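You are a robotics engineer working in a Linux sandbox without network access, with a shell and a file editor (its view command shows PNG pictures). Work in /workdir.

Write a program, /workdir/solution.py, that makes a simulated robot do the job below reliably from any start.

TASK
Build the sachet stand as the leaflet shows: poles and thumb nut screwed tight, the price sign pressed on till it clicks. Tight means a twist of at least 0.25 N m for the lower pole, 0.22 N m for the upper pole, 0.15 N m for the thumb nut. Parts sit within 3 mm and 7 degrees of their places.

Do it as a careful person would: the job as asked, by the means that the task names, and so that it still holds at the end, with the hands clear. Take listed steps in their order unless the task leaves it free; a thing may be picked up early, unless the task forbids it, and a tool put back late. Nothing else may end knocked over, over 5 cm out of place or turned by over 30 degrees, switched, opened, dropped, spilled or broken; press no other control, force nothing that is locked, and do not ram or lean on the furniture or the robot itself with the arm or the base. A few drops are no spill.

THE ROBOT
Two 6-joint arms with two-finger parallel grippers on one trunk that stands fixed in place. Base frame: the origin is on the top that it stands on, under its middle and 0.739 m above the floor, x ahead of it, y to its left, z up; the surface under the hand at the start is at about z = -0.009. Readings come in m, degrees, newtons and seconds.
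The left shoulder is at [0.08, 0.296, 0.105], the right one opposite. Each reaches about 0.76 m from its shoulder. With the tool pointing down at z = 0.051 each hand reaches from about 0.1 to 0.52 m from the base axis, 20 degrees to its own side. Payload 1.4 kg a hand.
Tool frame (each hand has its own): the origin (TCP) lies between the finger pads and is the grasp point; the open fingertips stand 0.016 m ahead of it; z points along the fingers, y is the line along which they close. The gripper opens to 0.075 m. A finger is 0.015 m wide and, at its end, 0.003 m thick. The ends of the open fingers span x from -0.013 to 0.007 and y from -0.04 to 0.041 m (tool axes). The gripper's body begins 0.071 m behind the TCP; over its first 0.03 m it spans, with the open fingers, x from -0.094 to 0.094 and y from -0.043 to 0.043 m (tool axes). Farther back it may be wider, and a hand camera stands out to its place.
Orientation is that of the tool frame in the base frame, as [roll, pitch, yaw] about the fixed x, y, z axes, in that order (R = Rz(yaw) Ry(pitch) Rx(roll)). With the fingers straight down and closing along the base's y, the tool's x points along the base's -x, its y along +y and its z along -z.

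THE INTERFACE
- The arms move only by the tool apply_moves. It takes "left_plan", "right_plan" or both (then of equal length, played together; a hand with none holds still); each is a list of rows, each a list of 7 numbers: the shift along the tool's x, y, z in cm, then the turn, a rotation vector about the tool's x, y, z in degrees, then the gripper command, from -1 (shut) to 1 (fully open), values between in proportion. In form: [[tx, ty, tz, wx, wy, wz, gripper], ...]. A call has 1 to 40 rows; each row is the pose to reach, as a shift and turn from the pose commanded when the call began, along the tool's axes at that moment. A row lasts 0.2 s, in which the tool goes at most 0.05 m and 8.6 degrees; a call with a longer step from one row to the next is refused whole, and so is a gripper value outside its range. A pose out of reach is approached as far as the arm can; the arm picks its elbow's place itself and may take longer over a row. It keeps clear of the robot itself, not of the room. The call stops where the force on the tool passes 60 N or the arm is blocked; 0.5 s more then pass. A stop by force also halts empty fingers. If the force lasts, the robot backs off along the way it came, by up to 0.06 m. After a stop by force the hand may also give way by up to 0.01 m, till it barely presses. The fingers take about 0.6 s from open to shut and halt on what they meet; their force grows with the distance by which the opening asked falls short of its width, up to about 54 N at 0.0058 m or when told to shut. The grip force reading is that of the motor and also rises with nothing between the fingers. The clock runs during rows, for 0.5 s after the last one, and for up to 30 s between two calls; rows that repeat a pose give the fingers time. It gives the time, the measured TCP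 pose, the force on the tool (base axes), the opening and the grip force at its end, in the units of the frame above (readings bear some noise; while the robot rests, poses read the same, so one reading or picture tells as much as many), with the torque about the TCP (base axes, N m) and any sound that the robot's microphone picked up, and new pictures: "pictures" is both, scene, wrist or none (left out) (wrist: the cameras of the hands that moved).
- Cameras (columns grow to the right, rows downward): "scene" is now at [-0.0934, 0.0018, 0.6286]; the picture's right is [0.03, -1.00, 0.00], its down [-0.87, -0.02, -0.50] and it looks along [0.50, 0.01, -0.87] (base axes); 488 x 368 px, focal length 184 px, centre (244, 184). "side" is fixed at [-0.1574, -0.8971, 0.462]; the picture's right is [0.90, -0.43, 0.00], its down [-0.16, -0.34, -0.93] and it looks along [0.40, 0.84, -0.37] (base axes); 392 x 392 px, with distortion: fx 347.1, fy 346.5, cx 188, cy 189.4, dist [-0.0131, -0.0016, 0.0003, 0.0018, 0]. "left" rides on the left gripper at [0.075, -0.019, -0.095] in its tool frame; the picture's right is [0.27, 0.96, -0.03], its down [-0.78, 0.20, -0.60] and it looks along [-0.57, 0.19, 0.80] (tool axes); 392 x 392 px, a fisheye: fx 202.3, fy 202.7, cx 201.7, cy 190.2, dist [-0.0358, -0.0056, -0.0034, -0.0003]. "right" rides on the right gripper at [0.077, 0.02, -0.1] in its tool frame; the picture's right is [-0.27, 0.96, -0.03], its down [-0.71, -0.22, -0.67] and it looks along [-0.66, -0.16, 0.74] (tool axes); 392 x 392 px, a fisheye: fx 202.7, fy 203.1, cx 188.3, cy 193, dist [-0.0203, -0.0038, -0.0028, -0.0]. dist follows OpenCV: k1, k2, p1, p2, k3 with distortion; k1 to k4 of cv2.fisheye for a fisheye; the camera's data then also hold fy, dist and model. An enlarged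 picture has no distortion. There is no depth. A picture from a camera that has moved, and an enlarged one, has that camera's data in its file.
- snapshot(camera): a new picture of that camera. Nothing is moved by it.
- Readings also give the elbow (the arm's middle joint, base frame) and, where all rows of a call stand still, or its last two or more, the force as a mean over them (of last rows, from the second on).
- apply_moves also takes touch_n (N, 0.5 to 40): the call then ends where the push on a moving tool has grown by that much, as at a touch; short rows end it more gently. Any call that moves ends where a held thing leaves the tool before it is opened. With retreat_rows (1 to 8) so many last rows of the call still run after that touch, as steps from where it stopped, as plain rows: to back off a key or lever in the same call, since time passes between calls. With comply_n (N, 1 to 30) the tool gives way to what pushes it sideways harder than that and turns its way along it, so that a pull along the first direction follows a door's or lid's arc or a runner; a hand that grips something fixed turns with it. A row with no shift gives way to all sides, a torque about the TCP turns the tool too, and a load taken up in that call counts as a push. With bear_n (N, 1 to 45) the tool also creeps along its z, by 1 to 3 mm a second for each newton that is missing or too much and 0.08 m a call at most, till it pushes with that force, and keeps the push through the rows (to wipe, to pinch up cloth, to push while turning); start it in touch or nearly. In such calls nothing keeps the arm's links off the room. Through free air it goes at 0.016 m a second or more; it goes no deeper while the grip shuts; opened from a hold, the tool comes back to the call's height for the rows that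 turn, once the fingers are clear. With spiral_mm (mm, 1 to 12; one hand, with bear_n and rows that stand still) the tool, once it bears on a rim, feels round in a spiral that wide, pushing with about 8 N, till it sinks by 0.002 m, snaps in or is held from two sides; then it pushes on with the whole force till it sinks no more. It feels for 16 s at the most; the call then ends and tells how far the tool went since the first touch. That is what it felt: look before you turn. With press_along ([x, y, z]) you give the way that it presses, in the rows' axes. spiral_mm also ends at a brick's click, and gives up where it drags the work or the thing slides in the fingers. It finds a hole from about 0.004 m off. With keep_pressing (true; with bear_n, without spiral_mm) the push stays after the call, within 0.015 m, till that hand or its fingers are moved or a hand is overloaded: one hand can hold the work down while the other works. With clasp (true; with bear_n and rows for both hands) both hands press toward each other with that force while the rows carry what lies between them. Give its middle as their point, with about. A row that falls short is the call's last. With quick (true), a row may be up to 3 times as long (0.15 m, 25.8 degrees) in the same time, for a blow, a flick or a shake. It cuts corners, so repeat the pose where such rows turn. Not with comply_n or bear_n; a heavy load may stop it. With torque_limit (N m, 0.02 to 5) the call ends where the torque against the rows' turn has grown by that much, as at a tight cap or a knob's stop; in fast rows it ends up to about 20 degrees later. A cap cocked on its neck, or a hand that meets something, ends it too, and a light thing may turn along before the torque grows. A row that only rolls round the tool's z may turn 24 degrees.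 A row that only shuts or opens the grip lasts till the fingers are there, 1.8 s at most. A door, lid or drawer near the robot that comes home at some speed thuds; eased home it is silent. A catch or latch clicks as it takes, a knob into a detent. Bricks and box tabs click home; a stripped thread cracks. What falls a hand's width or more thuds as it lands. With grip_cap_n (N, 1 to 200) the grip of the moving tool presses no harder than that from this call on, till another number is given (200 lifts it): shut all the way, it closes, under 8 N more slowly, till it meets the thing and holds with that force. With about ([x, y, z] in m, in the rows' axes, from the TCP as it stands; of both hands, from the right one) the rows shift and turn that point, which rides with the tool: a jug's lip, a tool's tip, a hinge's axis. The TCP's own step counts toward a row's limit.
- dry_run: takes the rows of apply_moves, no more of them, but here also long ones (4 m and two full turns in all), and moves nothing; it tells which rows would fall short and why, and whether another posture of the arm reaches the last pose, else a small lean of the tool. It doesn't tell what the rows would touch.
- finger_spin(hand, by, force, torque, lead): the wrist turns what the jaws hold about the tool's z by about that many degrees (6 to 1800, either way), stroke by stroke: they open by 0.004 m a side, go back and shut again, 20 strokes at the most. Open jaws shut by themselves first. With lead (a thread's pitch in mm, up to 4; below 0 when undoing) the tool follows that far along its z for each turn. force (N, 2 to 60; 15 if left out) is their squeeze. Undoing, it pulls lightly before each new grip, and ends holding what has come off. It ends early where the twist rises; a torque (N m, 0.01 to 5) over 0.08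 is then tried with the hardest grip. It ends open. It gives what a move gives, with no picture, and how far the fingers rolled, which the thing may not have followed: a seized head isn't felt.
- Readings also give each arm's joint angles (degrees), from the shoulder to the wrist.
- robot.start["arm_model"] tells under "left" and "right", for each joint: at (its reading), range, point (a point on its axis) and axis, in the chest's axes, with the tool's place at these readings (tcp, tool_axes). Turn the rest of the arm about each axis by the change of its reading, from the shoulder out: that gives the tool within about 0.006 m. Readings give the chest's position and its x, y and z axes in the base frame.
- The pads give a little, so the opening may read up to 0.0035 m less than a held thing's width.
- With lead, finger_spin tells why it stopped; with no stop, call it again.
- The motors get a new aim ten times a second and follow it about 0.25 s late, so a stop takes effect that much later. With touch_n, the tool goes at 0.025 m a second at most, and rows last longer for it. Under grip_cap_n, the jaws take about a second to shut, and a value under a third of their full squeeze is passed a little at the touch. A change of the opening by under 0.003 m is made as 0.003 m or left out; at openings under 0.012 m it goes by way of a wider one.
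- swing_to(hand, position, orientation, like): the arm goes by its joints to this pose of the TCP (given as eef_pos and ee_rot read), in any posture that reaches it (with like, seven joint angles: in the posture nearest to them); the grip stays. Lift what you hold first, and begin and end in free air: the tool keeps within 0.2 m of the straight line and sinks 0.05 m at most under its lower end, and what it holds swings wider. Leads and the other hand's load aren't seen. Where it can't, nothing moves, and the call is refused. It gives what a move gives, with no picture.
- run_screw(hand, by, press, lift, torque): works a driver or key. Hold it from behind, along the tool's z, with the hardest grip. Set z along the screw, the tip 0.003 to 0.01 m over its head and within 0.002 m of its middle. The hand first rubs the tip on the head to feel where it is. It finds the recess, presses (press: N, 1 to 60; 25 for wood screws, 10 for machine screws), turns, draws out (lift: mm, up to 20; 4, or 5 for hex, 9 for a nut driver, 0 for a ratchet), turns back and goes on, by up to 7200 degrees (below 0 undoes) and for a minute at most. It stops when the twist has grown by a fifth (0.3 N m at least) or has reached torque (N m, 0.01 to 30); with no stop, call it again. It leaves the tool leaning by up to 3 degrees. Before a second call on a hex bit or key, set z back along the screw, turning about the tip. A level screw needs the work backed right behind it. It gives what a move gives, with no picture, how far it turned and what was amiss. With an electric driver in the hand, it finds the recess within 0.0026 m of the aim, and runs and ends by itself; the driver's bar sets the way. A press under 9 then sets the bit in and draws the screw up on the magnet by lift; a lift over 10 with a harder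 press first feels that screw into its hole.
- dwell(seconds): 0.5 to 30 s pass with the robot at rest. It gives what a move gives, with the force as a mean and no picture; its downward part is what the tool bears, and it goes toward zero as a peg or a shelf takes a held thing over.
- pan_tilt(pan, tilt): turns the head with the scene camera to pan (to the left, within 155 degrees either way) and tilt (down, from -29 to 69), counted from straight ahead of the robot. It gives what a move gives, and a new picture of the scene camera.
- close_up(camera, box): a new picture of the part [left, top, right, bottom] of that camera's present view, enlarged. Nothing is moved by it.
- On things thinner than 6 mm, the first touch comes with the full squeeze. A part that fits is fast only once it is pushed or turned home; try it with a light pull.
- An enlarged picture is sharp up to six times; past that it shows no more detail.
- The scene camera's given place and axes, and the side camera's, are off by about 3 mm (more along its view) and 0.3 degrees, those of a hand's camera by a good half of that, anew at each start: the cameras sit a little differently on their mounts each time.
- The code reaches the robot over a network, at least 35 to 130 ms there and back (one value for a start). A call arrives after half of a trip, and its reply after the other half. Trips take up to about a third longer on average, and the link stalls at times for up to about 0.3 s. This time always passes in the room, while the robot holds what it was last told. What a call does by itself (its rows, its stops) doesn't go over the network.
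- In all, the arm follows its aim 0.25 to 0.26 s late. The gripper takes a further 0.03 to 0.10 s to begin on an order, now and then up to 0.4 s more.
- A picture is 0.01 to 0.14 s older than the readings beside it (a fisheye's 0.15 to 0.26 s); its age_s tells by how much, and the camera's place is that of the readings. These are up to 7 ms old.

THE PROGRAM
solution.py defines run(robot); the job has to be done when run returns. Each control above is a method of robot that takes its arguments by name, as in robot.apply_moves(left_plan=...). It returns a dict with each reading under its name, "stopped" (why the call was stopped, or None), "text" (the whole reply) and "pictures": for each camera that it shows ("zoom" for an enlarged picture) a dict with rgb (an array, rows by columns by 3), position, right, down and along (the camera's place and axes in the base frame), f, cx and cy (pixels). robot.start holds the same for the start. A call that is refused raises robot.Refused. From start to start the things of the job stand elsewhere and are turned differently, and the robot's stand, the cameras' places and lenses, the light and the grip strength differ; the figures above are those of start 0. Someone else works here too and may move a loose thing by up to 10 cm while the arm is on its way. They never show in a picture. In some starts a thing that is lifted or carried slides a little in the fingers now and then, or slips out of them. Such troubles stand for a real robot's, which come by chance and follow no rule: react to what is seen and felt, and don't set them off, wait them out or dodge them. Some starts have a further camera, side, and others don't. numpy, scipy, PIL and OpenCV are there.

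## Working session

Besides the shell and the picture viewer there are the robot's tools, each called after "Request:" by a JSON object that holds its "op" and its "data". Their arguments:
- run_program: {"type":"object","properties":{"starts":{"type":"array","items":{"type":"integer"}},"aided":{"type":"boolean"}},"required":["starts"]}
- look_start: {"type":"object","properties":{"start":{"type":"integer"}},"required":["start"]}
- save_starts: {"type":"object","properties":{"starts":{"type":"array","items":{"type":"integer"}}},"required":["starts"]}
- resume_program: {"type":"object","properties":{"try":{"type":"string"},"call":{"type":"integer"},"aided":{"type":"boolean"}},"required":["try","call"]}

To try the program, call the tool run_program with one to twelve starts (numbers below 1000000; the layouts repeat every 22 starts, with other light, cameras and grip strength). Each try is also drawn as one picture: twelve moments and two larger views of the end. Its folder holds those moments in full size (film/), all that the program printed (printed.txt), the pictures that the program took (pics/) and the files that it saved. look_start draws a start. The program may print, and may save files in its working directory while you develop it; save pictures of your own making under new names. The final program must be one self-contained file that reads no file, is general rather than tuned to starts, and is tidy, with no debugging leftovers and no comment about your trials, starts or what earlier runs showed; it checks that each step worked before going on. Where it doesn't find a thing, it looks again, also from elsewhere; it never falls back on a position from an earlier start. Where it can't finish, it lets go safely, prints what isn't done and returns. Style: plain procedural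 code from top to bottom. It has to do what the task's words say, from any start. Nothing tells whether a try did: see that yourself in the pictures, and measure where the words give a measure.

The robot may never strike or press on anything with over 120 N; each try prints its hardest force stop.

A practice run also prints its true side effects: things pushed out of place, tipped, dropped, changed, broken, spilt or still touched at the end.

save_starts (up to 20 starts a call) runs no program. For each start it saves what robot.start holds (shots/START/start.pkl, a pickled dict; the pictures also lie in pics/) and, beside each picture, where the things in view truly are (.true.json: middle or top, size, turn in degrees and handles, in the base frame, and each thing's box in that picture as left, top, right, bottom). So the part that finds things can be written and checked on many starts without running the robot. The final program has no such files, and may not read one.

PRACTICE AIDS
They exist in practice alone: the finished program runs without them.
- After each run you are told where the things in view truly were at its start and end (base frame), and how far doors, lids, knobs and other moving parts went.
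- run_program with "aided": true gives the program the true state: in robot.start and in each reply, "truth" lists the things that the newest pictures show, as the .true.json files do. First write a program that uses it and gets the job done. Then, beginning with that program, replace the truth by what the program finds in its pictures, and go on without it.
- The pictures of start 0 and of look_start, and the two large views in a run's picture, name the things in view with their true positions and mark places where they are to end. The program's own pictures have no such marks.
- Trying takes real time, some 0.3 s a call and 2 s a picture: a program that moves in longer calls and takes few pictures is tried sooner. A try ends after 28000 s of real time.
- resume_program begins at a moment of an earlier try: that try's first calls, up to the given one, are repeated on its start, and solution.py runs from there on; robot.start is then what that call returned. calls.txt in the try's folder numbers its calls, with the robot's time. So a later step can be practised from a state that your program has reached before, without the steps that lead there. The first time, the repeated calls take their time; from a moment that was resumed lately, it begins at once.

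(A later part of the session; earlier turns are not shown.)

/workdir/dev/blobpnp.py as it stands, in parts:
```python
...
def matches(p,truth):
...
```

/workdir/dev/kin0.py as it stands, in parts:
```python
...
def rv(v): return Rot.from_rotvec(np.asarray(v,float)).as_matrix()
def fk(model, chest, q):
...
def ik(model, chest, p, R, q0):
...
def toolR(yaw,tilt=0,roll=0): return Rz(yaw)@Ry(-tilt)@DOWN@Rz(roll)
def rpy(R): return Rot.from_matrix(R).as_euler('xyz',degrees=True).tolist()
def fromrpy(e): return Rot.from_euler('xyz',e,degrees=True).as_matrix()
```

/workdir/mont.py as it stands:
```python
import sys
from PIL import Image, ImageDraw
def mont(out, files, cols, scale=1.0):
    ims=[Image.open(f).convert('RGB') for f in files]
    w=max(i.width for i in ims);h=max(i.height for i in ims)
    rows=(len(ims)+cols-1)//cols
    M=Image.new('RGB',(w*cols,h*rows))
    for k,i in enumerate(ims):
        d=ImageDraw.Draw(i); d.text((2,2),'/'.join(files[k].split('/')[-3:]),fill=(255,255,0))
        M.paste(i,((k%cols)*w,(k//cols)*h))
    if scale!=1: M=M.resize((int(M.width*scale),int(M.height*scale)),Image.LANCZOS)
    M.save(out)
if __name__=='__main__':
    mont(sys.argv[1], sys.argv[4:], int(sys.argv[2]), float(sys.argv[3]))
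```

```bash
cd /workdir && cat > dev/mot0.py <<'EOF'
from types import SimpleNamespace
S=SimpleNamespace(aim={},grip={'left':1.0,'right':1.0},q={},log=[])
SIDE={'left':1,'right':-1}
def FK(h,q): return fk(S.robot.start['arm_model'][h] if 'arm_model' in S.robot.start else S.model[h],[0,0,0.105],q)
def IK(h,p,R):
    az=np.degrees(np.arctan2(p[1]-0.3*SIDE[h],p[0]-0.06))
    return ik(S.robot.start['arm_model'][h] if 'arm_model' in S.robot.start else S.model[h],[0,0,0.105],np.array(p),R,[-SIDE[h]*az,20,100,50,90,0])
def qr(h): return np.array(S.r[h+'_joint angles'])[J]
def pr(h): return np.array(S.r[h+'_eef_pos']),fromrpy(S.r[h+'_ee_rot'])
def send(h,poses,g=None,**kw):
    if g is not None: S.grip[h]=g
    while poses:
        p0,R0=S.aim[h]; rows=[]
        while poses and len(rows)<40:
            p,R=poses[0]; w=Rot.from_matrix(R0.T@R).as_rotvec(degrees=True)
            if np.linalg.norm(w)>110: break
            rows.append([*map(float,R0.T@(p-p0)*100),*map(float,w),float(S.grip[h])]); S.aim[h]=poses[0]; poses=poses[1:]
        S.r=S.robot.apply_moves(**{h+'_plan':rows},**kw)
        if S.r['stopped']:
            print('STOPPED',S.r['stopped']); S.aim[h]=pr(h); break
    return S.r
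def swing(h,p,R):
    S.r=S.robot.swing_to(hand=h,position=[float(v) for v in p],orientation=rpy(R)); S.aim[h]=(np.array(p,float),R)
def jmove(h,q,hold=2,**kw):
    q0=IK(h,*S.aim[h])[0]; n=1
    while True:
        P=[FK(h,q0+(q-q0)*k/n)[:2] for k in range(n+1)]
        if all(np.linalg.norm(a[0]-b[0])<0.035 and Rot.from_matrix(a[1].T@b[1]).magnitude()<np.radians(7) for a,b in zip(P,P[1:])): break
        n+=1
    return send(h,P[1:]+[P[-1]]*hold,**kw)
def line(h,p,R=None,step=0.02,hold=1,**kw):
    p0,R0=S.aim[h]; R=R0 if R is None else R; w=Rot.from_matrix(R@R0.T).as_rotvec(); p=np.array(p,float)
    n=int(max(np.linalg.norm(p-p0)/step,np.linalg.norm(w)/np.radians(6)))+1
    return send(h,[(p0+(p-p0)*k/n,rv(w*k/n)@R0) for k in range(1,n+1)]+[(p,R)]*hold,**kw)
def camR(p):
    T=np.array([p['right'],p['down'],p['along']]).T
    u,_,vt=np.linalg.svd(T); return u@vt
def proj(p,Xc):
    if p.get('model')=='fisheye':
        r=np.hypot(Xc[:,0],Xc[:,1]); th=np.arctan2(r,Xc[:,2]); k=p['dist']
        td=th*(1+k[0]*th**2+k[1]*th**4+k[2]*th**6+k[3]*th**8)
        return np.c_[p['cx']+p['f']*td*Xc[:,0]/r,p['cy']+p['fy']*td*Xc[:,1]/r]
    return np.c_[p['cx']+p['f']*Xc[:,0]/Xc[:,2],p['cy']+p.get('fy',p['f'])*Xc[:,1]/Xc[:,2]]
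def setup(robot):
    S.robot=robot; S.r=s=robot.start; S.mount={}; S.lens=s['pictures']
    for h in SIDE:
        S.aim[h]=p,R=pr(h); c=s['pictures'][h]; S.mount[h]=(R.T@(c['position']-p),R.T@camR(c))
def zoom(cam,X,size):
    c=S.lens[cam]
    if cam in SIDE:
        p,R=pr(cam); p,R=p+R@S.mount[cam][0],R@S.mount[cam][1]
    else: p,R=c['position'],camR(c)
    u=proj(c,(np.array([X])-p)@R)[0]; w=size/np.linalg.norm(X-p)*c['f']/2; H,W=c['rgb'].shape[:2]
    r=S.robot.close_up(camera=cam,box=[int(max(0,u[0]-w)),int(max(0,u[1]-w)),int(min(W,u[0]+w)),int(min(H,u[1]+w))])
    return r
EOF
cat dev/kin0.py dev/mot0.py > solution.py; cat >> solution.py <<'EOF'
def run(robot):
    setup(robot); s=robot.start; log=[]
    T=s['truth']; C=np.array([t['centre'] for t in T if t['name'] in ('hook arm','collar','price sign','hub cover','slotted hub','thumb nut')])
    rng=np.random.default_rng(0)
    for h in SIDE:
        p,R=S.aim[h]; line(h,p+[-0.1,0,0.1],toolR(0,22)); swing(h,*S.aim[h])
    for h in SIDE:
        n=0; home=IK(h,*S.aim[h])[0]
        while n<30:
            p=np.array([rng.uniform(0.15,0.38),rng.uniform(-0.3,0.1)*-SIDE[h],rng.uniform(0.16,0.24)])
            az=np.degrees(np.arctan2(p[1]-0.3*SIDE[h],p[0]-0.06))
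            R=toolR(az+rng.uniform(-70,70),rng.uniform(0,40),rng.uniform(-130,130))
            q,e,mg=IK(h,p,R)
            if e>1e-4 or mg<3 or np.hypot(p[0]-0.06,p[1]-0.3*SIDE[h])<0.17: continue
            u=proj(S.lens[h],(C-p-R@S.mount[h][0])@R@S.mount[h][1])
            if ((np.hypot(u[:,0]-196,u[:,1]-196)<170)&(u[:,1]<160)).sum()<5: continue
            n+=1; q0=qr(h)
            r=jmove(h,q,hold=4,pictures='wrist')
            log.append((h,q,q0,r))
        jmove(h,home)
    pickle.dump((s,log),open('log.pkl','wb'))
EOF
```

```text
(no output)
```

Request:
{"op": "run_program", "data": {"starts": [1,6,8], "aided": true}}

```text
start 1: the program ran to its end; ended at 265 s after 84 calls; force stops 0; side effects: none; picture: runs/004_start1/film.png
truly, at the start (base frame, m): stand foot middle [0.356, -0.074, 0.021], turned -109.0 degrees; collar middle [0.266, -0.25, 0.007], turned 112.0 degrees; slotted hub middle [0.125, -0.102, 0.011], turned -50.0 degrees; hook arm middle [0.185, 0.233, 0.013], turned -139.0 degrees; hook arm middle [0.253, -0.006, 0.013], turned -112.0 degrees; hook arm middle [0.471, -0.119, 0.013], turned -94.0 degrees; hook arm middle [0.419, 0.125, 0.013], turned -54.0 degrees; hook arm middle [0.468, 0.135, 0.013], turned 105.0 degrees; hook arm middle [0.336, 0.178, 0.013], turned -99.0 degrees; hub cover middle [0.35, -0.327, 0.004], turned -42.0 degrees; lower pole middle [0.279, 0.189, 0.012], turned -79.0 degrees; upper pole middle [0.494, -0.227, 0.064], turned -125.0 degrees; thumb nut middle [0.18, 0.108, 0.006], turned 137.0 degrees; price sign middle [0.265, 0.101, 0.016], turned -103.0 degrees; rosette middle [0.423, -0.403, 0.008], turned -97.0 degrees; rosette middle [0.349, -0.422, 0.008], turned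 -113.0 degrees
truly, at the end (base frame, m): stand foot middle [0.356, -0.074, 0.021], turned -109.0 degrees; collar middle [0.266, -0.25, 0.007], turned 112.0 degrees; slotted hub middle [0.125, -0.102, 0.011], turned -50.0 degrees; hook arm middle [0.185, 0.233, 0.013], turned -139.0 degrees; hook arm middle [0.253, -0.006, 0.013], turned -112.0 degrees; hook arm middle [0.471, -0.119, 0.013], turned -94.0 degrees; hook arm middle [0.419, 0.125, 0.013], turned -54.0 degrees; hook arm middle [0.468, 0.135, 0.013], turned 105.0 degrees; hook arm middle [0.336, 0.178, 0.013], turned -99.0 degrees; hub cover middle [0.35, -0.327, 0.004], turned -42.0 degrees; lower pole middle [0.279, 0.189, 0.012], turned -79.0 degrees; upper pole middle [0.494, -0.227, 0.064], turned -125.0 degrees; thumb nut middle [0.18, 0.108, 0.006], turned 137.0 degrees; price sign middle [0.265, 0.101, 0.016], turned -103.0 degrees; plug-in bulb middle [0.276, -0.426, 0.008], turned -112.0 degrees; rosette middle [0.349, -0.422, 0.008], turned -113.0 degrees

start 6: the program ran to its end; ended at 258 s after 82 calls; force stops 0; side effects: none; picture: runs/004_start6/film.png
truly, at the start (base frame, m): stand foot middle [0.353, -0.087, 0.013], turned 174.0 degrees; collar middle [0.466, 0.035, -0.001], turned -162.0 degrees; slotted hub middle [0.168, -0.355, 0.003], turned 28.0 degrees; hook arm middle [0.165, 0.036, 0.005], turned 169.0 degrees; hook arm middle [0.204, -0.039, 0.005], turned 69.0 degrees; hook arm middle [0.452, -0.192, 0.005], turned -76.0 degrees; hook arm middle [0.179, 0.149, 0.005], turned 54.0 degrees; hook arm middle [0.324, 0.369, 0.005], turned -85.0 degrees; hook arm middle [0.361, 0.083, 0.005], turned -72.0 degrees; hub cover middle [0.221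, -0.208, -0.005], turned 27.0 degrees; lower pole middle [0.437, 0.177, 0.004], turned 137.0 degrees; upper pole middle [0.368, -0.227, 0.059], turned -92.0 degrees; thumb nut middle [0.283, 0.107, -0.003], turned 143.0 degrees; price sign middle [0.517, 0.229, 0.009], turned -167.0 degrees; rosette middle [0.419, -0.432, -0.001], turned -60.0 degrees; rosette middle [0.254, -0.433, -0.001], turned -112.0 degrees
truly, at the end (base frame, m): stand foot middle [0.353, -0.087, 0.013], turned 174.0 degrees; collar middle [0.466, 0.035, -0.001], turned -162.0 degrees; slotted hub middle [0.168, -0.355, 0.003], turned 28.0 degrees; hook arm middle [0.165, 0.036, 0.005], turned 169.0 degrees; hook arm middle [0.204, -0.039, 0.005], turned 69.0 degrees; hook arm middle [0.452, -0.192, 0.005], turned -76.0 degrees; hook arm middle [0.179, 0.149, 0.005], turned 54.0 degrees; hook arm middle [0.324, 0.369, 0.005], turned -85.0 degrees; hook arm middle [0.361, 0.083, 0.005], turned -72.0 degrees; hub cover middle [0.221, -0.208, -0.005], turned 27.0 degrees; lower pole middle [0.437, 0.177, 0.004], turned 137.0 degrees; upper pole middle [0.368, -0.227, 0.059], turned -92.0 degrees; thumb nut middle [0.283, 0.107, -0.003], turned 143.0 degrees; price sign middle [0.517, 0.229, 0.009], turned -167.0 degrees; rosette middle [0.254, -0.433, -0.001], turned -112.0 degrees; plug-in bulb middle [0.179, -0.423, 0.0], turned -99.0 degrees

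start 8: the program ran to its end; ended at 266 s after 86 calls; force stops 0; side effects: none; picture: runs/004_start8/film.png
truly, at the start (base frame, m): stand foot middle [0.383, 0.069, 0.018], turned -68.0 degrees; collar middle [0.1, -0.164, 0.004], turned 142.0 degrees; slotted hub middle [0.233, -0.299, 0.008], turned -40.0 degrees; hook arm middle [0.105, 0.033, 0.01], turned -129.0 degrees; hook arm middle [0.195, 0.074, 0.01], turned 163.0 degrees; hook arm middle [0.234, 0.03, 0.01], turned 6.0 degrees; hook arm middle [0.15, 0.188, 0.01], turned -13.0 degrees; hook arm middle [0.16, 0.273, 0.01], turned -149.0 degrees; hook arm middle [0.321, 0.216, 0.01], turned -124.0 degrees; hub cover middle [0.363, -0.294, 0.0], turned 93.0 degrees; lower pole middle [0.249, -0.142, 0.009], turned -152.0 degrees; upper pole middle [0.363, -0.153, 0.063], turned -102.0 degrees; thumb nut middle [0.464, 0.215, 0.003], turned -129.0 degrees; price sign middle [0.276, 0.356, 0.013], turned 178.0 degrees; rosette middle [0.456, -0.359, 0.005], turned -140.0 degrees; rosette middle [0.375, -0.393, 0.005], turned -64.0 degrees
truly, at the end (base frame, m): stand foot middle [0.383, 0.069, 0.018], turned -68.0 degrees; collar middle [0.1, -0.164, 0.004], turned 142.0 degrees; slotted hub middle [0.233, -0.299, 0.008], turned -40.0 degrees; hook arm middle [0.105, 0.033, 0.01], turned -129.0 degrees; hook arm middle [0.195, 0.074, 0.01], turned 163.0 degrees; hook arm middle [0.234, 0.03, 0.01], turned 6.0 degrees; hook arm middle [0.15, 0.188, 0.01], turned -13.0 degrees; hook arm middle [0.16, 0.273, 0.01], turned -149.0 degrees; hook arm middle [0.321, 0.216, 0.01], turned -124.0 degrees; hub cover middle [0.363, -0.294, 0.0], turned 93.0 degrees; lower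 pole middle [0.249, -0.142, 0.009], turned -152.0 degrees; upper pole middle [0.363, -0.153, 0.063], turned -102.0 degrees; thumb nut middle [0.464, 0.215, 0.003], turned -129.0 degrees; price sign middle [0.276, 0.356, 0.013], turned 178.0 degrees; plug-in bulb middle [0.243, -0.36, 0.006], turned -118.0 degrees; plug-in bulb middle [0.313, -0.389, 0.006], turned -49.0 degrees
```

```bash
cd /workdir && cat > dev/an4.py <<'EOF'
import sys,os; sys.path.insert(0,'/workdir/dev')
from kin0 import *
from blobpnp import *
np.set_printoptions(linewidth=220,suppress=True,precision=2)
def grav(m,ch,q):
    p,R,P,A=fk(m,ch,q)
    coms=[((P[1]+P[2])/2,1.47,1),((P[2]+P[3])/2,0.98,2),((P[3]+P[4])/2,0.47,3),(P[5],0.4,4),(p-0.09*R[:,2]+0.012*R[:,0],0.6,5)]
    return np.array([sum(np.cross(c-P[j],[0,0,-9.81*w])@A[j] for c,w,k in coms if k>=j) for j in range(6)])
for st in (1,6,8):
    s,log=pickle.load(open(f'/workdir/runs/004_start{st}/log.pkl','rb'))
    fn=f'/workdir/tmp/m4_{st}.pkl'
    if not os.path.exists(fn): pickle.dump([matches(r['pictures'][h],r['truth']) for h,q,q0,r in log],open(fn,'wb'))
    MM=pickle.load(open(fn,'rb'))
    for hand in ('left','right'):
        m=s['arm_model'][hand]; ch=[0,0,0.105]; D=[]
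        print('start',st,hand)
        E=[]
        for (h,q,q0,r),o in zip(log,MM):
            if h!=hand: continue
            qq=np.array(r[h+'_joint angles'])[J]; E.append((qq-q,np.sign(q-q0)*(abs(q-q0)>4)))
            if o is None or len(o[0])<3: continue
            pic=r['pictures'][h]; X,U,w=o
            D.append((qq,np.clip((qq-q0)/2,-1,1),grav(m,ch,qq),pic,X,U,fk(m,ch,qq)))
        e=np.array([a for a,b in E]);d=np.array([b for a,b in E])
        for sg in (1,-1): print(' track',sg,np.array([e[d[:,j]==sg,j].mean() for j in range(6)]),np.array([e[d[:,j]==sg,j].std() for j in range(6)]))
        print(' fk err',np.array([d[6][0]-np.array(0) for d in D]).shape, np.abs(np.array([fk(m,ch,np.array(r[h+'_joint angles'])[J])[0]-r[h+'_eef_pos'] for h,q,q0,r in log if h==hand])).max(0)*1000)
        def pose(d,x):
            qq,sg,g,pic,X,U,(p0,R0,_,_)=d
            p,R,_,_=fk(m,ch,qq+x[:6]+x[6:12]*sg+x[12:18]*g+x[18:24]*np.tanh(g/0.1))
            dR=R@R0.T
            return p+dR@(pic['position']-p0)+R@x[24:27]/1000,dR@camR(pic)
        def res(x,sig):
            o=[]
            for d in D:
                p,R=pose(d,x*sig); o.append((proj(d[3],(d[4]-p)@R)-d[5]).ravel())
            return np.r_[np.concatenate(o)/0.5,x]
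        for name,sig in dict(off=[3,0,0,0],offdir=[3,1,0,0],offg=[3,0,2,0],offgs=[3,0,2,1],all=[3,1,2,1]).items():
            sig=np.r_[np.repeat(sig,6),2,2,2]
            f=least_squares(res,np.zeros(27),args=(sig,),loss='soft_l1',f_scale=2)
            x=f.x*sig
            print('  ',name,'mad px',np.abs(f.fun[:-27]).mean().round(2)/2,x[:6],x[6:12],x[12:18],x[18:24],x[24:])
EOF
python3 dev/an4.py
```

```text
start 1 left
 track 1 [-0.36 -0.65 -0.86 -0.68 -0.82 -0.59] [0.15 0.14 0.17 0.11 0.24 0.21]
 track -1 [0.31 0.67 1.04 0.85 0.85 0.46] [0.12 0.25 0.17 0.19 0.18 0.15]
 fk err (29, 3) [0.37 0.5  0.61]
   off mad px 0.74 [-0.24  0.9  -1.27  1.6   0.59 -1.85] [ 0.  0.  0.  0. -0. -0.] [ 0.  0. -0. -0.  0.  0.] [-0.  0.  0.  0. -0.  0.] [2.1  0.44 2.68]
   offdir mad px 0.635 [-0.28  1.2  -1.17  1.24  0.58 -1.87] [-0.21 -0.21 -0.06 -0.05  0.   -0.08] [0. 0. 0. 0. 0. 0.] [ 0. -0.  0.  0. -0. -0.] [2.68 0.11 0.81]
   offg mad px 0.695 [-0.3   1.14 -4.84  1.93  0.57 -1.9 ] [-0.  0.  0.  0. -0. -0.] [-0.   -0.03  0.67 -0.41  0.05  0.63] [ 0.  0.  0.  0. -0.  0.] [2.27 0.15 3.3 ]
   offgs mad px 0.69 [-0.24  0.27 -4.45  2.17  0.6  -1.82] [-0. -0. -0.  0. -0.  0.] [ 0.   -0.04  0.62 -0.2   0.52  3.27] [ 0.    0.93 -0.41 -0.14 -0.09 -0.42] [2.45 0.28 4.05]
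   all mad px 0.6 [-0.27  0.32 -3.02  1.43  0.59 -1.84] [-0.2  -0.22 -0.07 -0.02 -0.01 -0.1 ] [ 0.   -0.01  0.44 -0.16  0.17  2.3 ] [ 0.    0.87 -0.3  -0.1  -0.07 -0.38] [2.41 0.03 1.14]
start 1 right
 track 1 [-0.3  -0.86 -0.78 -0.85 -0.92 -0.58] [0.11 0.17 0.24 0.19 0.23 0.13]
 track -1 [0.2  0.56 1.17 0.94 0.8  0.48] [0.12 0.29 0.22 0.17 0.15 0.17]
 fk err (29, 3) [0.41 0.5  0.49]
   off mad px 0.475 [ 1.17  1.03 -0.64 -0.64  2.42  0.38] [-0.  0. -0. -0.  0. -0.] [0. 0. 0. 0. 0. 0.] [-0. -0. -0.  0.  0.  0.] [-0.5  -1.38 -3.75]
   offdir mad px 0.44 [ 1.18  0.89 -0.53 -0.67  2.44  0.38] [-0.11 -0.03 -0.02 -0.02 -0.09 -0.01] [-0. -0.  0.  0. -0.  0.] [ 0.  0.  0. -0. -0.  0.] [-0.85 -1.49 -3.31]
   offg mad px 0.46 [ 1.14  0.7  -1.4  -0.55  2.39  0.37] [-0. -0.  0.  0. -0. -0.] [ 0.    0.03  0.14  0.12  0.27 -0.51] [0. 0. 0. 0. 0. 0.] [-0.08 -1.4  -2.19]
   offgs mad px 0.45 [ 1.15  0.7  -0.82 -0.69  2.39  0.4 ] [ 0. -0. -0.  0. -0. -0.] [ 0.    0.02  0.07  0.16 -0.33 -0.98] [-0.    0.08 -0.09 -0.01  0.17  0.06] [-0.17 -1.35 -2.92]
   all mad px 0.405 [ 1.14  0.43 -0.67 -0.71  2.39  0.4 ] [-0.12 -0.08 -0.02 -0.01 -0.1  -0.08] [ 0.    0.04  0.05  0.16 -0.21 -0.2 ] [-0.    0.08 -0.07  0.03  0.16 -0.12] [-0.42 -1.47 -2.06]
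start 6 left
 track 1 [-0.31 -0.74 -0.68 -0.79 -0.79 -0.73] [0.2  0.18 0.17 0.22 0.16 0.26]
 track -1 [0.27 0.46 1.18 0.79 0.8  0.65] [0.26 0.15 0.25 0.2  0.16 0.23]
 fk err (30, 3) [0.44 0.45 0.46]
   off mad px 1.375 [-1.59  1.11 -1.52  4.24  1.26  2.67] [-0. -0.  0.  0. -0. -0.] [ 0. -0.  0. -0.  0. -0.] [-0. -0.  0. -0. -0. -0.] [-1.31  0.84  7.08]
   offdir mad px 1.265 [-1.83  1.4  -1.91  4.47  1.12  2.47] [-0.13 -0.36 -0.08 -0.12 -0.1  -0.2 ] [-0. -0. -0. -0.  0. -0.] [-0. -0.  0.  0. -0. -0.] [-1.4   0.75  7.66]
   offg mad px 1.315 [-1.75  1.38 -3.8   4.8   1.15  2.48] [ 0.  0. -0. -0.  0. -0.] [ 0.   -0.05  0.28  0.39  0.72  0.95] [-0.  0. -0. -0.  0.  0.] [ 0.06  0.78 11.  ]
   offgs mad px 1.28 [-1.63  1.47 -4.7   5.44  1.15  2.57] [-0. -0. -0.  0. -0.  0.] [-0.   -0.06  0.4   0.7   2.67 -5.45] [ 0.    0.04 -0.42 -0.2  -0.45  1.02] [ 0.42  1.23 13.69]
   all mad px 1.22 [-1.73  1.4  -3.72  5.43  1.09  2.56] [-0.14 -0.4  -0.11 -0.1  -0.09 -0.21] [-0.    0.05  0.17  0.6   2.92 -4.56] [ 0.   -0.06 -0.36 -0.11 -0.5   0.76] [ 0.35  1.18 13.42]
start 6 right
 track 1 [-0.29 -0.6  -0.95 -0.6  -0.76 -0.49] [0.12 0.2  0.27 0.25 0.19 0.2 ]
 track -1 [0.38 0.66 1.   0.8  0.95 0.58] [0.17 0.12 0.27 0.23 0.24 0.19]
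 fk err (30, 3) [0.49 0.42 0.46]
   off mad px 0.64 [-0.81 -0.28  1.15 -0.64 -2.2  -0.16] [-0.  0.  0. -0.  0.  0.] [ 0.  0.  0.  0. -0.  0.] [-0. -0.  0. -0.  0.  0.] [ 1.82  0.85 -2.94]
   offdir mad px 0.56 [-0.7  -0.53  1.63 -1.02 -2.07 -0.07] [-0.13 -0.02 -0.13 -0.07 -0.09 -0.13] [ 0. -0.  0. -0. -0.  0.] [-0. -0. -0. -0. -0. -0.] [ 1.55  1.08 -3.26]
   offg mad px 0.555 [-0.74 -0.98  2.48 -1.04 -2.14 -0.12] [ 0.  0.  0. -0. -0.  0.] [ 0.    0.08 -0.15  0.03 -0.07  0.44] [-0.  0. -0.  0.  0. -0.] [ 1.51  0.73 -3.25]
   offgs mad px 0.545 [-0.73 -1.18  2.18 -1.19 -2.12 -0.12] [ 0. -0. -0. -0. -0.  0.] [ 0.    0.08 -0.13 -0.09 -0.05  0.43] [0.   0.18 0.23 0.22 0.   0.01] [ 1.58  0.71 -3.15]
   all mad px 0.495 [-0.74 -1.21  2.45 -1.34 -2.14 -0.16] [-0.14 -0.07 -0.08 -0.08 -0.08 -0.15] [ 0.    0.07 -0.15 -0.24 -0.02 -0.64] [0.   0.23 0.25 0.22 0.   0.02] [ 1.31  0.8  -3.86]
start 8 left
 track 1 [-0.31 -0.66 -0.73 -0.57 -0.68 -0.53] [0.21 0.22 0.21 0.23 0.23 0.22]
 track -1 [0.18 0.64 1.04 0.72 0.68 0.44] [0.17 0.19 0.24 0.19 0.16 0.21]
 fk err (29, 3) [0.31 0.5  0.44]
   off mad px 0.8 [-0.28  1.04 -0.42  1.    1.35 -0.69] [-0. -0. -0. -0. -0. -0.] [ 0. -0.  0. -0. -0. -0.] [-0.  0.  0.  0. -0. -0.] [-0.76 -2.08  1.38]
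   offdir mad px 0.625 [-0.04  0.92 -0.32  0.97  1.4  -0.55] [-0.28 -0.06  0.01 -0.13 -0.12 -0.08] [ 0.  0. -0. -0.  0.  0.] [ 0.  0.  0. -0. -0. -0.] [-1.23 -1.49  1.45]
   offg mad px 0.63 [-0.18  1.04 -8.32  2.06  1.31 -0.67] [ 0.  0.  0. -0. -0. -0.] [-0.    0.01  1.34 -0.03  0.87  0.3 ] [-0. -0.  0.  0.  0. -0.] [ 1.6  -1.35  6.77]
   offgs mad px 0.61 [-0.23  0.85 -7.54  1.92  1.29 -0.71] [-0. -0.  0. -0. -0. -0.] [-0.    0.02  1.32 -0.16  0.34  1.39] [ 0.    0.1  -0.54  0.11  0.13 -0.18] [ 1.52 -1.44  6.5 ]
   all mad px 0.52 [-0.01  0.66 -5.85  1.53  1.34 -0.55] [-0.27 -0.05 -0.01 -0.08 -0.12 -0.15] [-0.    0.03  1.08 -0.26  0.62 -0.3 ] [-0.    0.05 -0.48  0.11  0.03 -0.18] [ 0.34 -0.94  4.84]
start 8 right
 track 1 [-0.4  -0.96 -0.79 -0.72 -0.71 -0.5 ] [0.16 0.24 0.15 0.24 0.2  0.13]
 track -1 [0.34 0.83 1.27 0.77 0.72 0.48] [0.09 0.18 0.33 0.19 0.12 0.13]
 fk err (27, 3) [0.47 0.36 0.55]
   off mad px 0.705 [-0.34  0.33  0.8   0.39  1.45 -2.44] [-0.  0. -0.  0.  0. -0.] [ 0. -0.  0. -0. -0. -0.] [ 0. -0. -0. -0.  0. -0.] [-1.85  1.44  1.17]
   offdir mad px 0.565 [-0.3   0.69  0.36  0.63  1.42 -2.5 ] [-0.15 -0.16 -0.03 -0.04 -0.12 -0.09] [-0.  0.  0.  0.  0.  0.] [-0.  0. -0. -0. -0. -0.] [-1.94  1.4   0.79]
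   offg mad px 0.595 [-0.28  0.75 -2.47  1.2   1.5  -2.5 ] [-0.  0.  0.  0.  0.  0.] [ 0.   -0.02  0.44  0.01  0.26  1.41] [-0. -0.  0.  0. -0. -0.] [-0.92  1.06  3.23]
   offgs mad px 0.59 [-0.27  0.65 -2.18  1.17  1.5  -2.5 ] [-0.  0.  0. -0. -0. -0.] [-0.   -0.03  0.43 -0.    0.44  0.31] [ 0.    0.07 -0.23  0.05 -0.06  0.19] [-0.97  1.03  3.4 ]
   all mad px 0.5 [-0.21  0.38 -2.97  1.14  1.54 -2.48] [-0.15 -0.17 -0.01  0.03 -0.16 -0.06] [ 0.    0.04  0.6  -0.05 -0.2   0.26] [-0.    0.04 -0.3   0.01  0.16  0.02] [-1.07  1.24  2.89]
```

```bash
cd /workdir && cat dev/kin0.py dev/mot0.py > solution.py; cat >> solution.py <<'EOF'
def run(robot):
    setup(robot); s=robot.start; log=[]
    T=s['truth']
    for h in SIDE:
        p,R=S.aim[h]; line(h,p+[-0.1,0,0.1],toolR(0,22)); swing(h,*S.aim[h])
    home={h:IK(h,*S.aim[h])[0] for h in SIDE}
    nh=0
    for t in T:
        if t['name'] in ('rosette','plug-in bulb') or 'leaflet' in t['name']: continue
        if t['name']=='hook arm':
            nh+=1
            if nh>2: continue
        X=np.array(t['centre']); h='left' if X[1]>0.05 else 'right'
        az=np.degrees(np.arctan2(X[1]-0.3*SIDE[h],X[0]-0.06))
        for dy in (-60,50):
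            for tilt in (0,8,16,24):
                R=toolR(az,tilt,dy); p=np.r_[X[:2],t['foot_top_z'][1]+0.04]-R[:,0]*(0.03 if 'upper' in t['name'] else 0.01)
                q,e,mg=IK(h,p,R)
                if e<1e-4 and mg>2: break
            else: continue
            if dy==-60: jmove(h,IK(h,np.r_[p[:2],0.2],toolR(az,28,dy))[0],hold=0)
            jmove(h,q,hold=4)
            r=zoom(h,X,max(t['size'])*1.35); log.append((h,t,S.r,r))
        jmove(h,IK(h,np.r_[p[:2],0.2],toolR(az,28,dy))[0],hold=0)
        jmove(h,home[h])
        r=zoom('scene',X,max(max(t['size'])*1.35,0.19)); log.append(('scene',t,S.r,r))
    jmove('right',IK('right',[0.3,-0.1,0.2],toolR(40,15))[0])
    jmove('left',IK('left',[0.25,0.08,0.25],toolR(-65,40))[0],hold=3)
    for yaw,g in ((0,1),(0,-1),(90,-1),(90,0)):
        S.grip['right']=g
        jmove('right',IK('right',[0.3,-0.1,0.2],toolR(40,15,20-yaw))[0],hold=4)
        r=zoom('left',np.array([0.3,-0.1,0.25]),0.22); log.append(('left',None,S.r,r))
        r=zoom('right',pr('right')[0],0.11); log.append(('right',None,S.r,r))
    pickle.dump((s,log),open('log.pkl','wb'))
EOF
```

```text
(no output)
```

Request:
{"op": "run_program", "data": {"starts": [10,6], "aided": true}}

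```text
start 10: the program crashed; ended at 100 s after 58 calls; force stops 0; side effects: none; picture: runs/005_start10/film.png
truly, at the start (base frame, m): stand foot middle [0.361, -0.006, 0.02], turned -114.0 degrees; collar middle [0.405, 0.236, 0.006], turned -22.0 degrees; slotted hub middle [0.25, -0.225, 0.01], turned 160.0 degrees; hook arm middle [0.447, 0.14, 0.012], turned 150.0 degrees; hook arm middle [0.165, 0.289, 0.012], turned 75.0 degrees; hook arm middle [0.249, 0.062, 0.012], turned 77.0 degrees; hook arm middle [0.34, 0.189, 0.012], turned 32.0 degrees; hook arm middle [0.481, 0.042, 0.012], turned 69.0 degrees; hook arm middle [0.241, 0.184, 0.012], turned -34.0 degrees; hub cover middle [0.138, 0.116, 0.003], turned -60.0 degrees; lower pole middle [0.381, 0.348, 0.011], turned 75.0 degrees; upper pole middle [0.411, -0.149, 0.061], turned -89.0 degrees; thumb nut middle [0.426, -0.266, 0.005], turned 44.0 degrees; price sign middle [0.504, 0.296, 0.015], turned -136.0 degrees; rosette middle [0.409, -0.393, 0.007], turned -72.0 degrees; rosette middle [0.278, -0.308, 0.007], turned -144.0 degrees
truly, at the end (base frame, m): stand foot middle [0.361, -0.006, 0.02], turned -114.0 degrees; collar middle [0.405, 0.236, 0.006], turned -22.0 degrees; slotted hub middle [0.25, -0.225, 0.01], turned 160.0 degrees; hook arm middle [0.447, 0.14, 0.012], turned 150.0 degrees; hook arm middle [0.165, 0.289, 0.012], turned 75.0 degrees; hook arm middle [0.249, 0.062, 0.012], turned 77.0 degrees; hook arm middle [0.337, 0.192, 0.012], turned 32.0 degrees; hook arm middle [0.481, 0.042, 0.012], turned 69.0 degrees; hook arm middle [0.241, 0.184, 0.012], turned -34.0 degrees; hub cover middle [0.138, 0.116, 0.003], turned -60.0 degrees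; lower pole middle [0.381, 0.348, 0.011], turned 75.0 degrees; upper pole middle [0.411, -0.149, 0.061], turned -89.0 degrees; thumb nut middle [0.426, -0.266, 0.005], turned 44.0 degrees; price sign middle [0.504, 0.296, 0.015], turned -136.0 degrees; rosette middle [0.278, -0.308, 0.007], turned -144.0 degrees; plug-in bulb middle [0.17, -0.276, 0.008], turned -115.0 degrees
STOPPED stopped in row 9 (left hand): the arm was blocked (forearm on something outside); the commanded pose is now the measured one
Traceback (most recent call last):
  File "solution.py", line 110, in run
    r=zoom(h,X,max(t['size'])*1.35); log.append((h,t,S.r,r))
  File "solution.py", line 86, in zoom
    r=S.robot.close_up(camera=cam,box=[int(max(0,u[0]-w)),int(max(0,u[1]-w)),int(min(W,u[0]+w)),int(min(H,u[1]+w))])
Refused: -25 is not a number from 0 to 392

start 6: the program ran to its end; ended at 159 s after 104 calls; force stops 1, the hardest at 67 N; side effects: none; picture: runs/005_start6/film.png
truly, at the start (base frame, m): stand foot middle [0.353, -0.087, 0.013], turned 174.0 degrees; collar middle [0.466, 0.035, -0.001], turned -162.0 degrees; slotted hub middle [0.168, -0.355, 0.003], turned 28.0 degrees; hook arm middle [0.165, 0.036, 0.005], turned 169.0 degrees; hook arm middle [0.204, -0.039, 0.005], turned 69.0 degrees; hook arm middle [0.452, -0.192, 0.005], turned -76.0 degrees; hook arm middle [0.179, 0.149, 0.005], turned 54.0 degrees; hook arm middle [0.324, 0.369, 0.005], turned -85.0 degrees; hook arm middle [0.361, 0.083, 0.005], turned -72.0 degrees; hub cover middle [0.221, -0.208, -0.005], turned 27.0 degrees; lower pole middle [0.437, 0.177, 0.004], turned 137.0 degrees; upper pole middle [0.368, -0.227, 0.059], turned -92.0 degrees; thumb nut middle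 [0.283, 0.107, -0.003], turned 143.0 degrees; price sign middle [0.517, 0.229, 0.009], turned -167.0 degrees; rosette middle [0.419, -0.432, -0.001], turned -60.0 degrees; rosette middle [0.254, -0.433, -0.001], turned -112.0 degrees
truly, at the end (base frame, m): stand foot middle [0.353, -0.087, 0.013], turned 174.0 degrees; collar middle [0.466, 0.035, -0.001], turned -162.0 degrees; slotted hub middle [0.168, -0.355, 0.003], turned 28.0 degrees; hook arm middle [0.165, 0.036, 0.005], turned 169.0 degrees; hook arm middle [0.204, -0.039, 0.005], turned 69.0 degrees; hook arm middle [0.469, -0.217, 0.005], turned -85.0 degrees; hook arm middle [0.179, 0.149, 0.005], turned 54.0 degrees; hook arm middle [0.324, 0.369, 0.005], turned -85.0 degrees; hook arm middle [0.361, 0.083, 0.005], turned -72.0 degrees; hub cover middle [0.221, -0.208, -0.005], turned 27.0 degrees; lower pole middle [0.437, 0.177, 0.004], turned 137.0 degrees; upper pole middle [0.417, -0.163, 0.004], turned -56.0 degrees; thumb nut middle [0.283, 0.107, -0.003], turned 143.0 degrees; price sign middle [0.517, 0.229, 0.009], turned -167.0 degrees; sachet stand leaflet middle [0.621, -0.061, 0.118], turned -98.0 degrees; rosette middle [0.254, -0.433, -0.001], turned -112.0 degrees
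STOPPED stopped in row 7 (right hand): the force on the tool passed its limit at 67 N (the readings are from after the stop); the commanded pose is now the measured one
```

```bash
cd /workdir && ls runs/005_start10/pics/*zoom.png | wc -l; F=($(ls runs/005_start10/pics/*zoom.png)); python3 mont.py tmp/a.png 3 1.1 ${F[@]:0:9};  python3 mont.py tmp/b.png 3 1.1 ${F[@]:9:12}; python3 mont.py tmp/c.png 3 1.1 ${F[@]:21:9};  python3 mont.py tmp/d.png 4 1.1 ${F[@]:30:8}
```

```text
18Traceback (most recent call last):
  File "/workdir/mont.py", line 14, in <module>
    mont(sys.argv[1], sys.argv[4:], int(sys.argv[2]), float(sys.argv[3]))
    ~~~~^^^^^^^^^^^^^^^^^^^^^^^^^^^^^^^^^^^^^^^^^^^^^^^^^^^^^^^^^^^^^^^^^
  File "/workdir/mont.py", line 5, in mont
    w=max(i.width for i in ims);h=max(i.height for i in ims)
ValueError: max() iterable argument is empty
Traceback (most recent call last):
  File "/workdir/mont.py", line 14, in <module>
    mont(sys.argv[1], sys.argv[4:], int(sys.argv[2]), float(sys.argv[3]))
    ~~~~^^^^^^^^^^^^^^^^^^^^^^^^^^^^^^^^^^^^^^^^^^^^^^^^^^^^^^^^^^^^^^^^^
  File "/workdir/mont.py", line 5, in mont
    w=max(i.width for i in ims);h=max(i.height for i in ims)
ValueError: max() iterable argument is empty
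```

View /workdir/tmp/a.png

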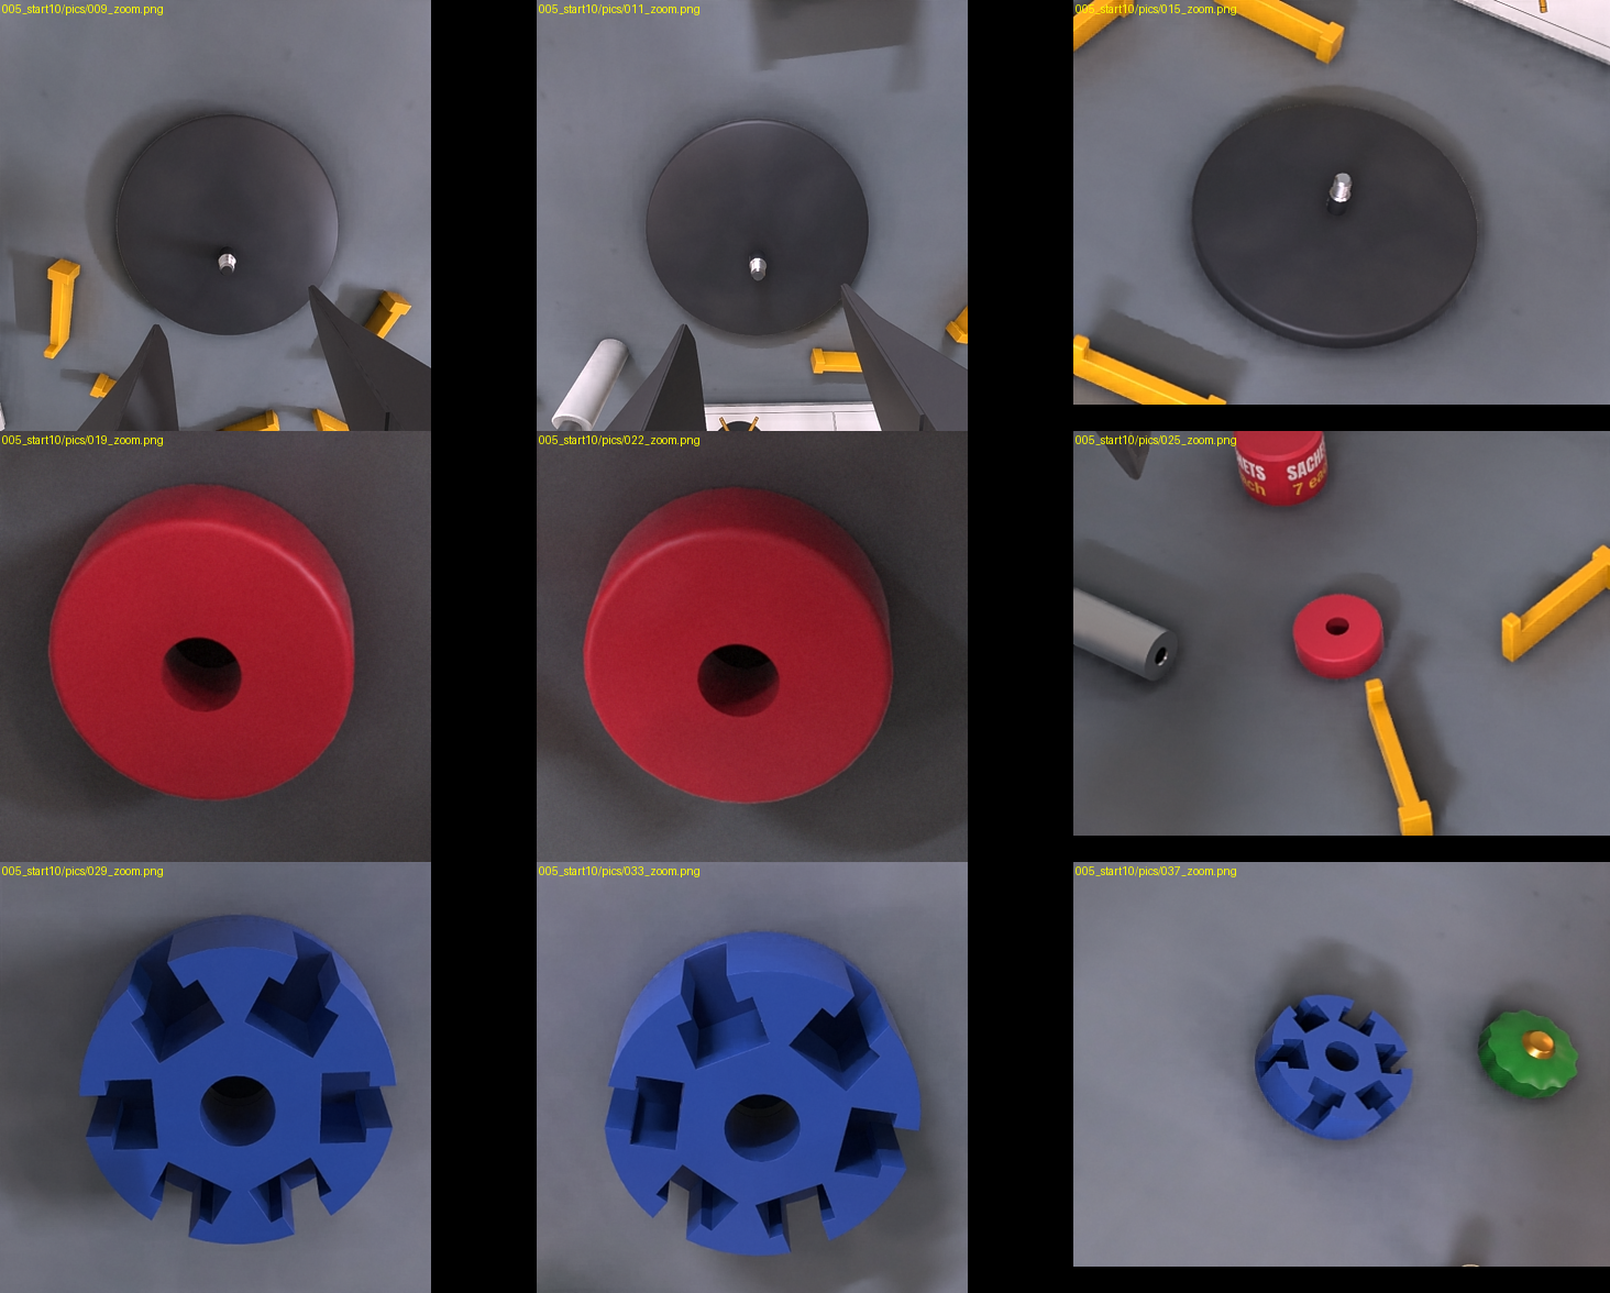

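View /workdir/tmp/b.png

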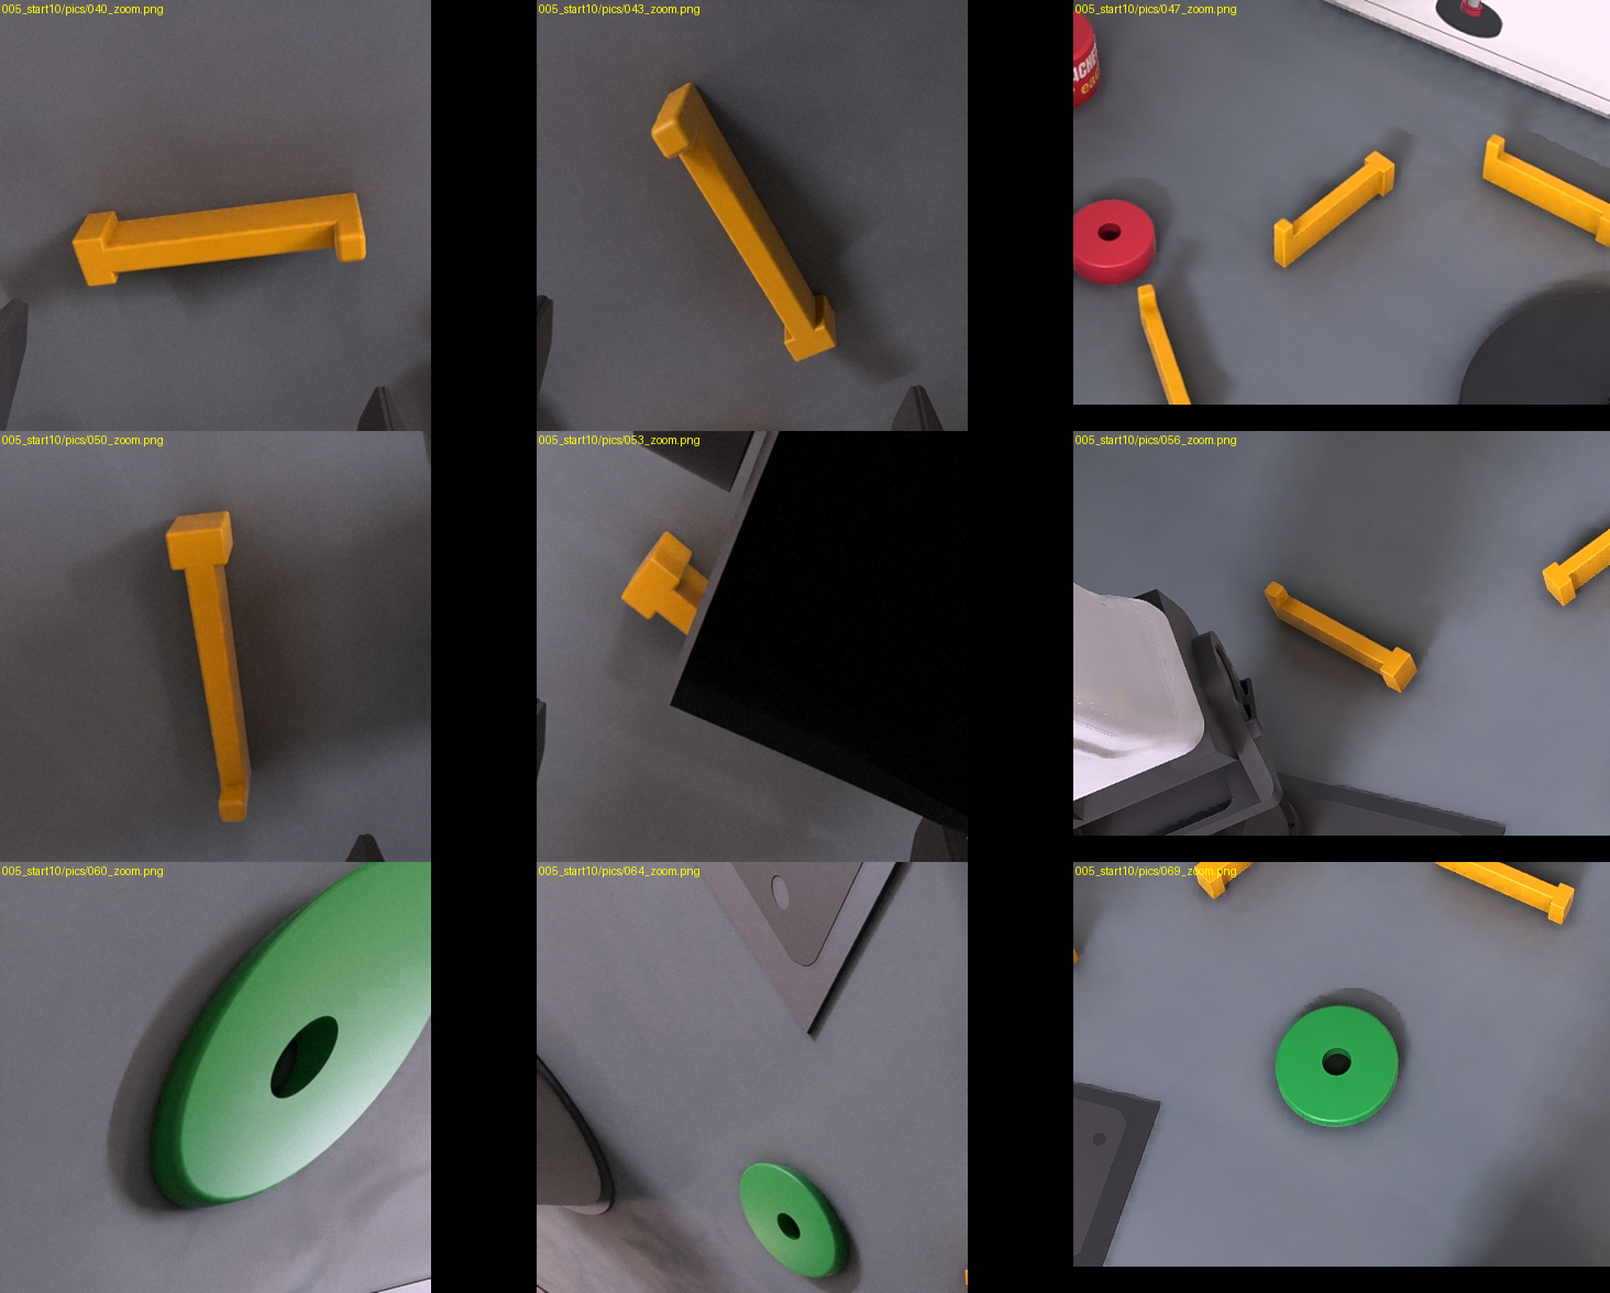

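View /workdir/tmp/c.png

```text
The path /workdir/tmp/c.png does not exist. Please provide a valid path.
```

View /workdir/tmp/d.png

```text
The path /workdir/tmp/d.png does not exist. Please provide a valid path.
```

```bash
cd /workdir && ls runs/005_start6/pics/*zoom.png | wc -l; F=($(ls runs/005_start6/pics/*zoom.png)); python3 mont.py tmp/c.png 3 1.1 ${F[@]:18:12};  python3 mont.py tmp/d.png 4 1.1 ${F[@]: -8}; tail -15 runs/005_start10/calls.txt; ls runs/005_start10/film; python3 mont.py tmp/a.png 3 1 $(ls runs/005_start10/film/* | tail -3)
```

```text
38
43 74.6 s apply_moves
44 77.4 s apply_moves
45 77.5 s close_up
46 79.8 s apply_moves
47 82.2 s apply_moves
48 82.4 s close_up
49 86.1 s apply_moves
50 87.7 s apply_moves
51 87.8 s close_up
52 89.5 s apply_moves
53 93.3 s apply_moves
54 94.6 s apply_moves
55 94.7 s close_up
56 97.4 s apply_moves
57 99.8 s apply_moves
00_0s.png
01_6s.png
02_19s.png
03_25s.png
04_40s.png
05_46s.png
06_61s.png
07_66s.png
08_80s.png
09_86s.png
10_100s.png
11_100s.png
```

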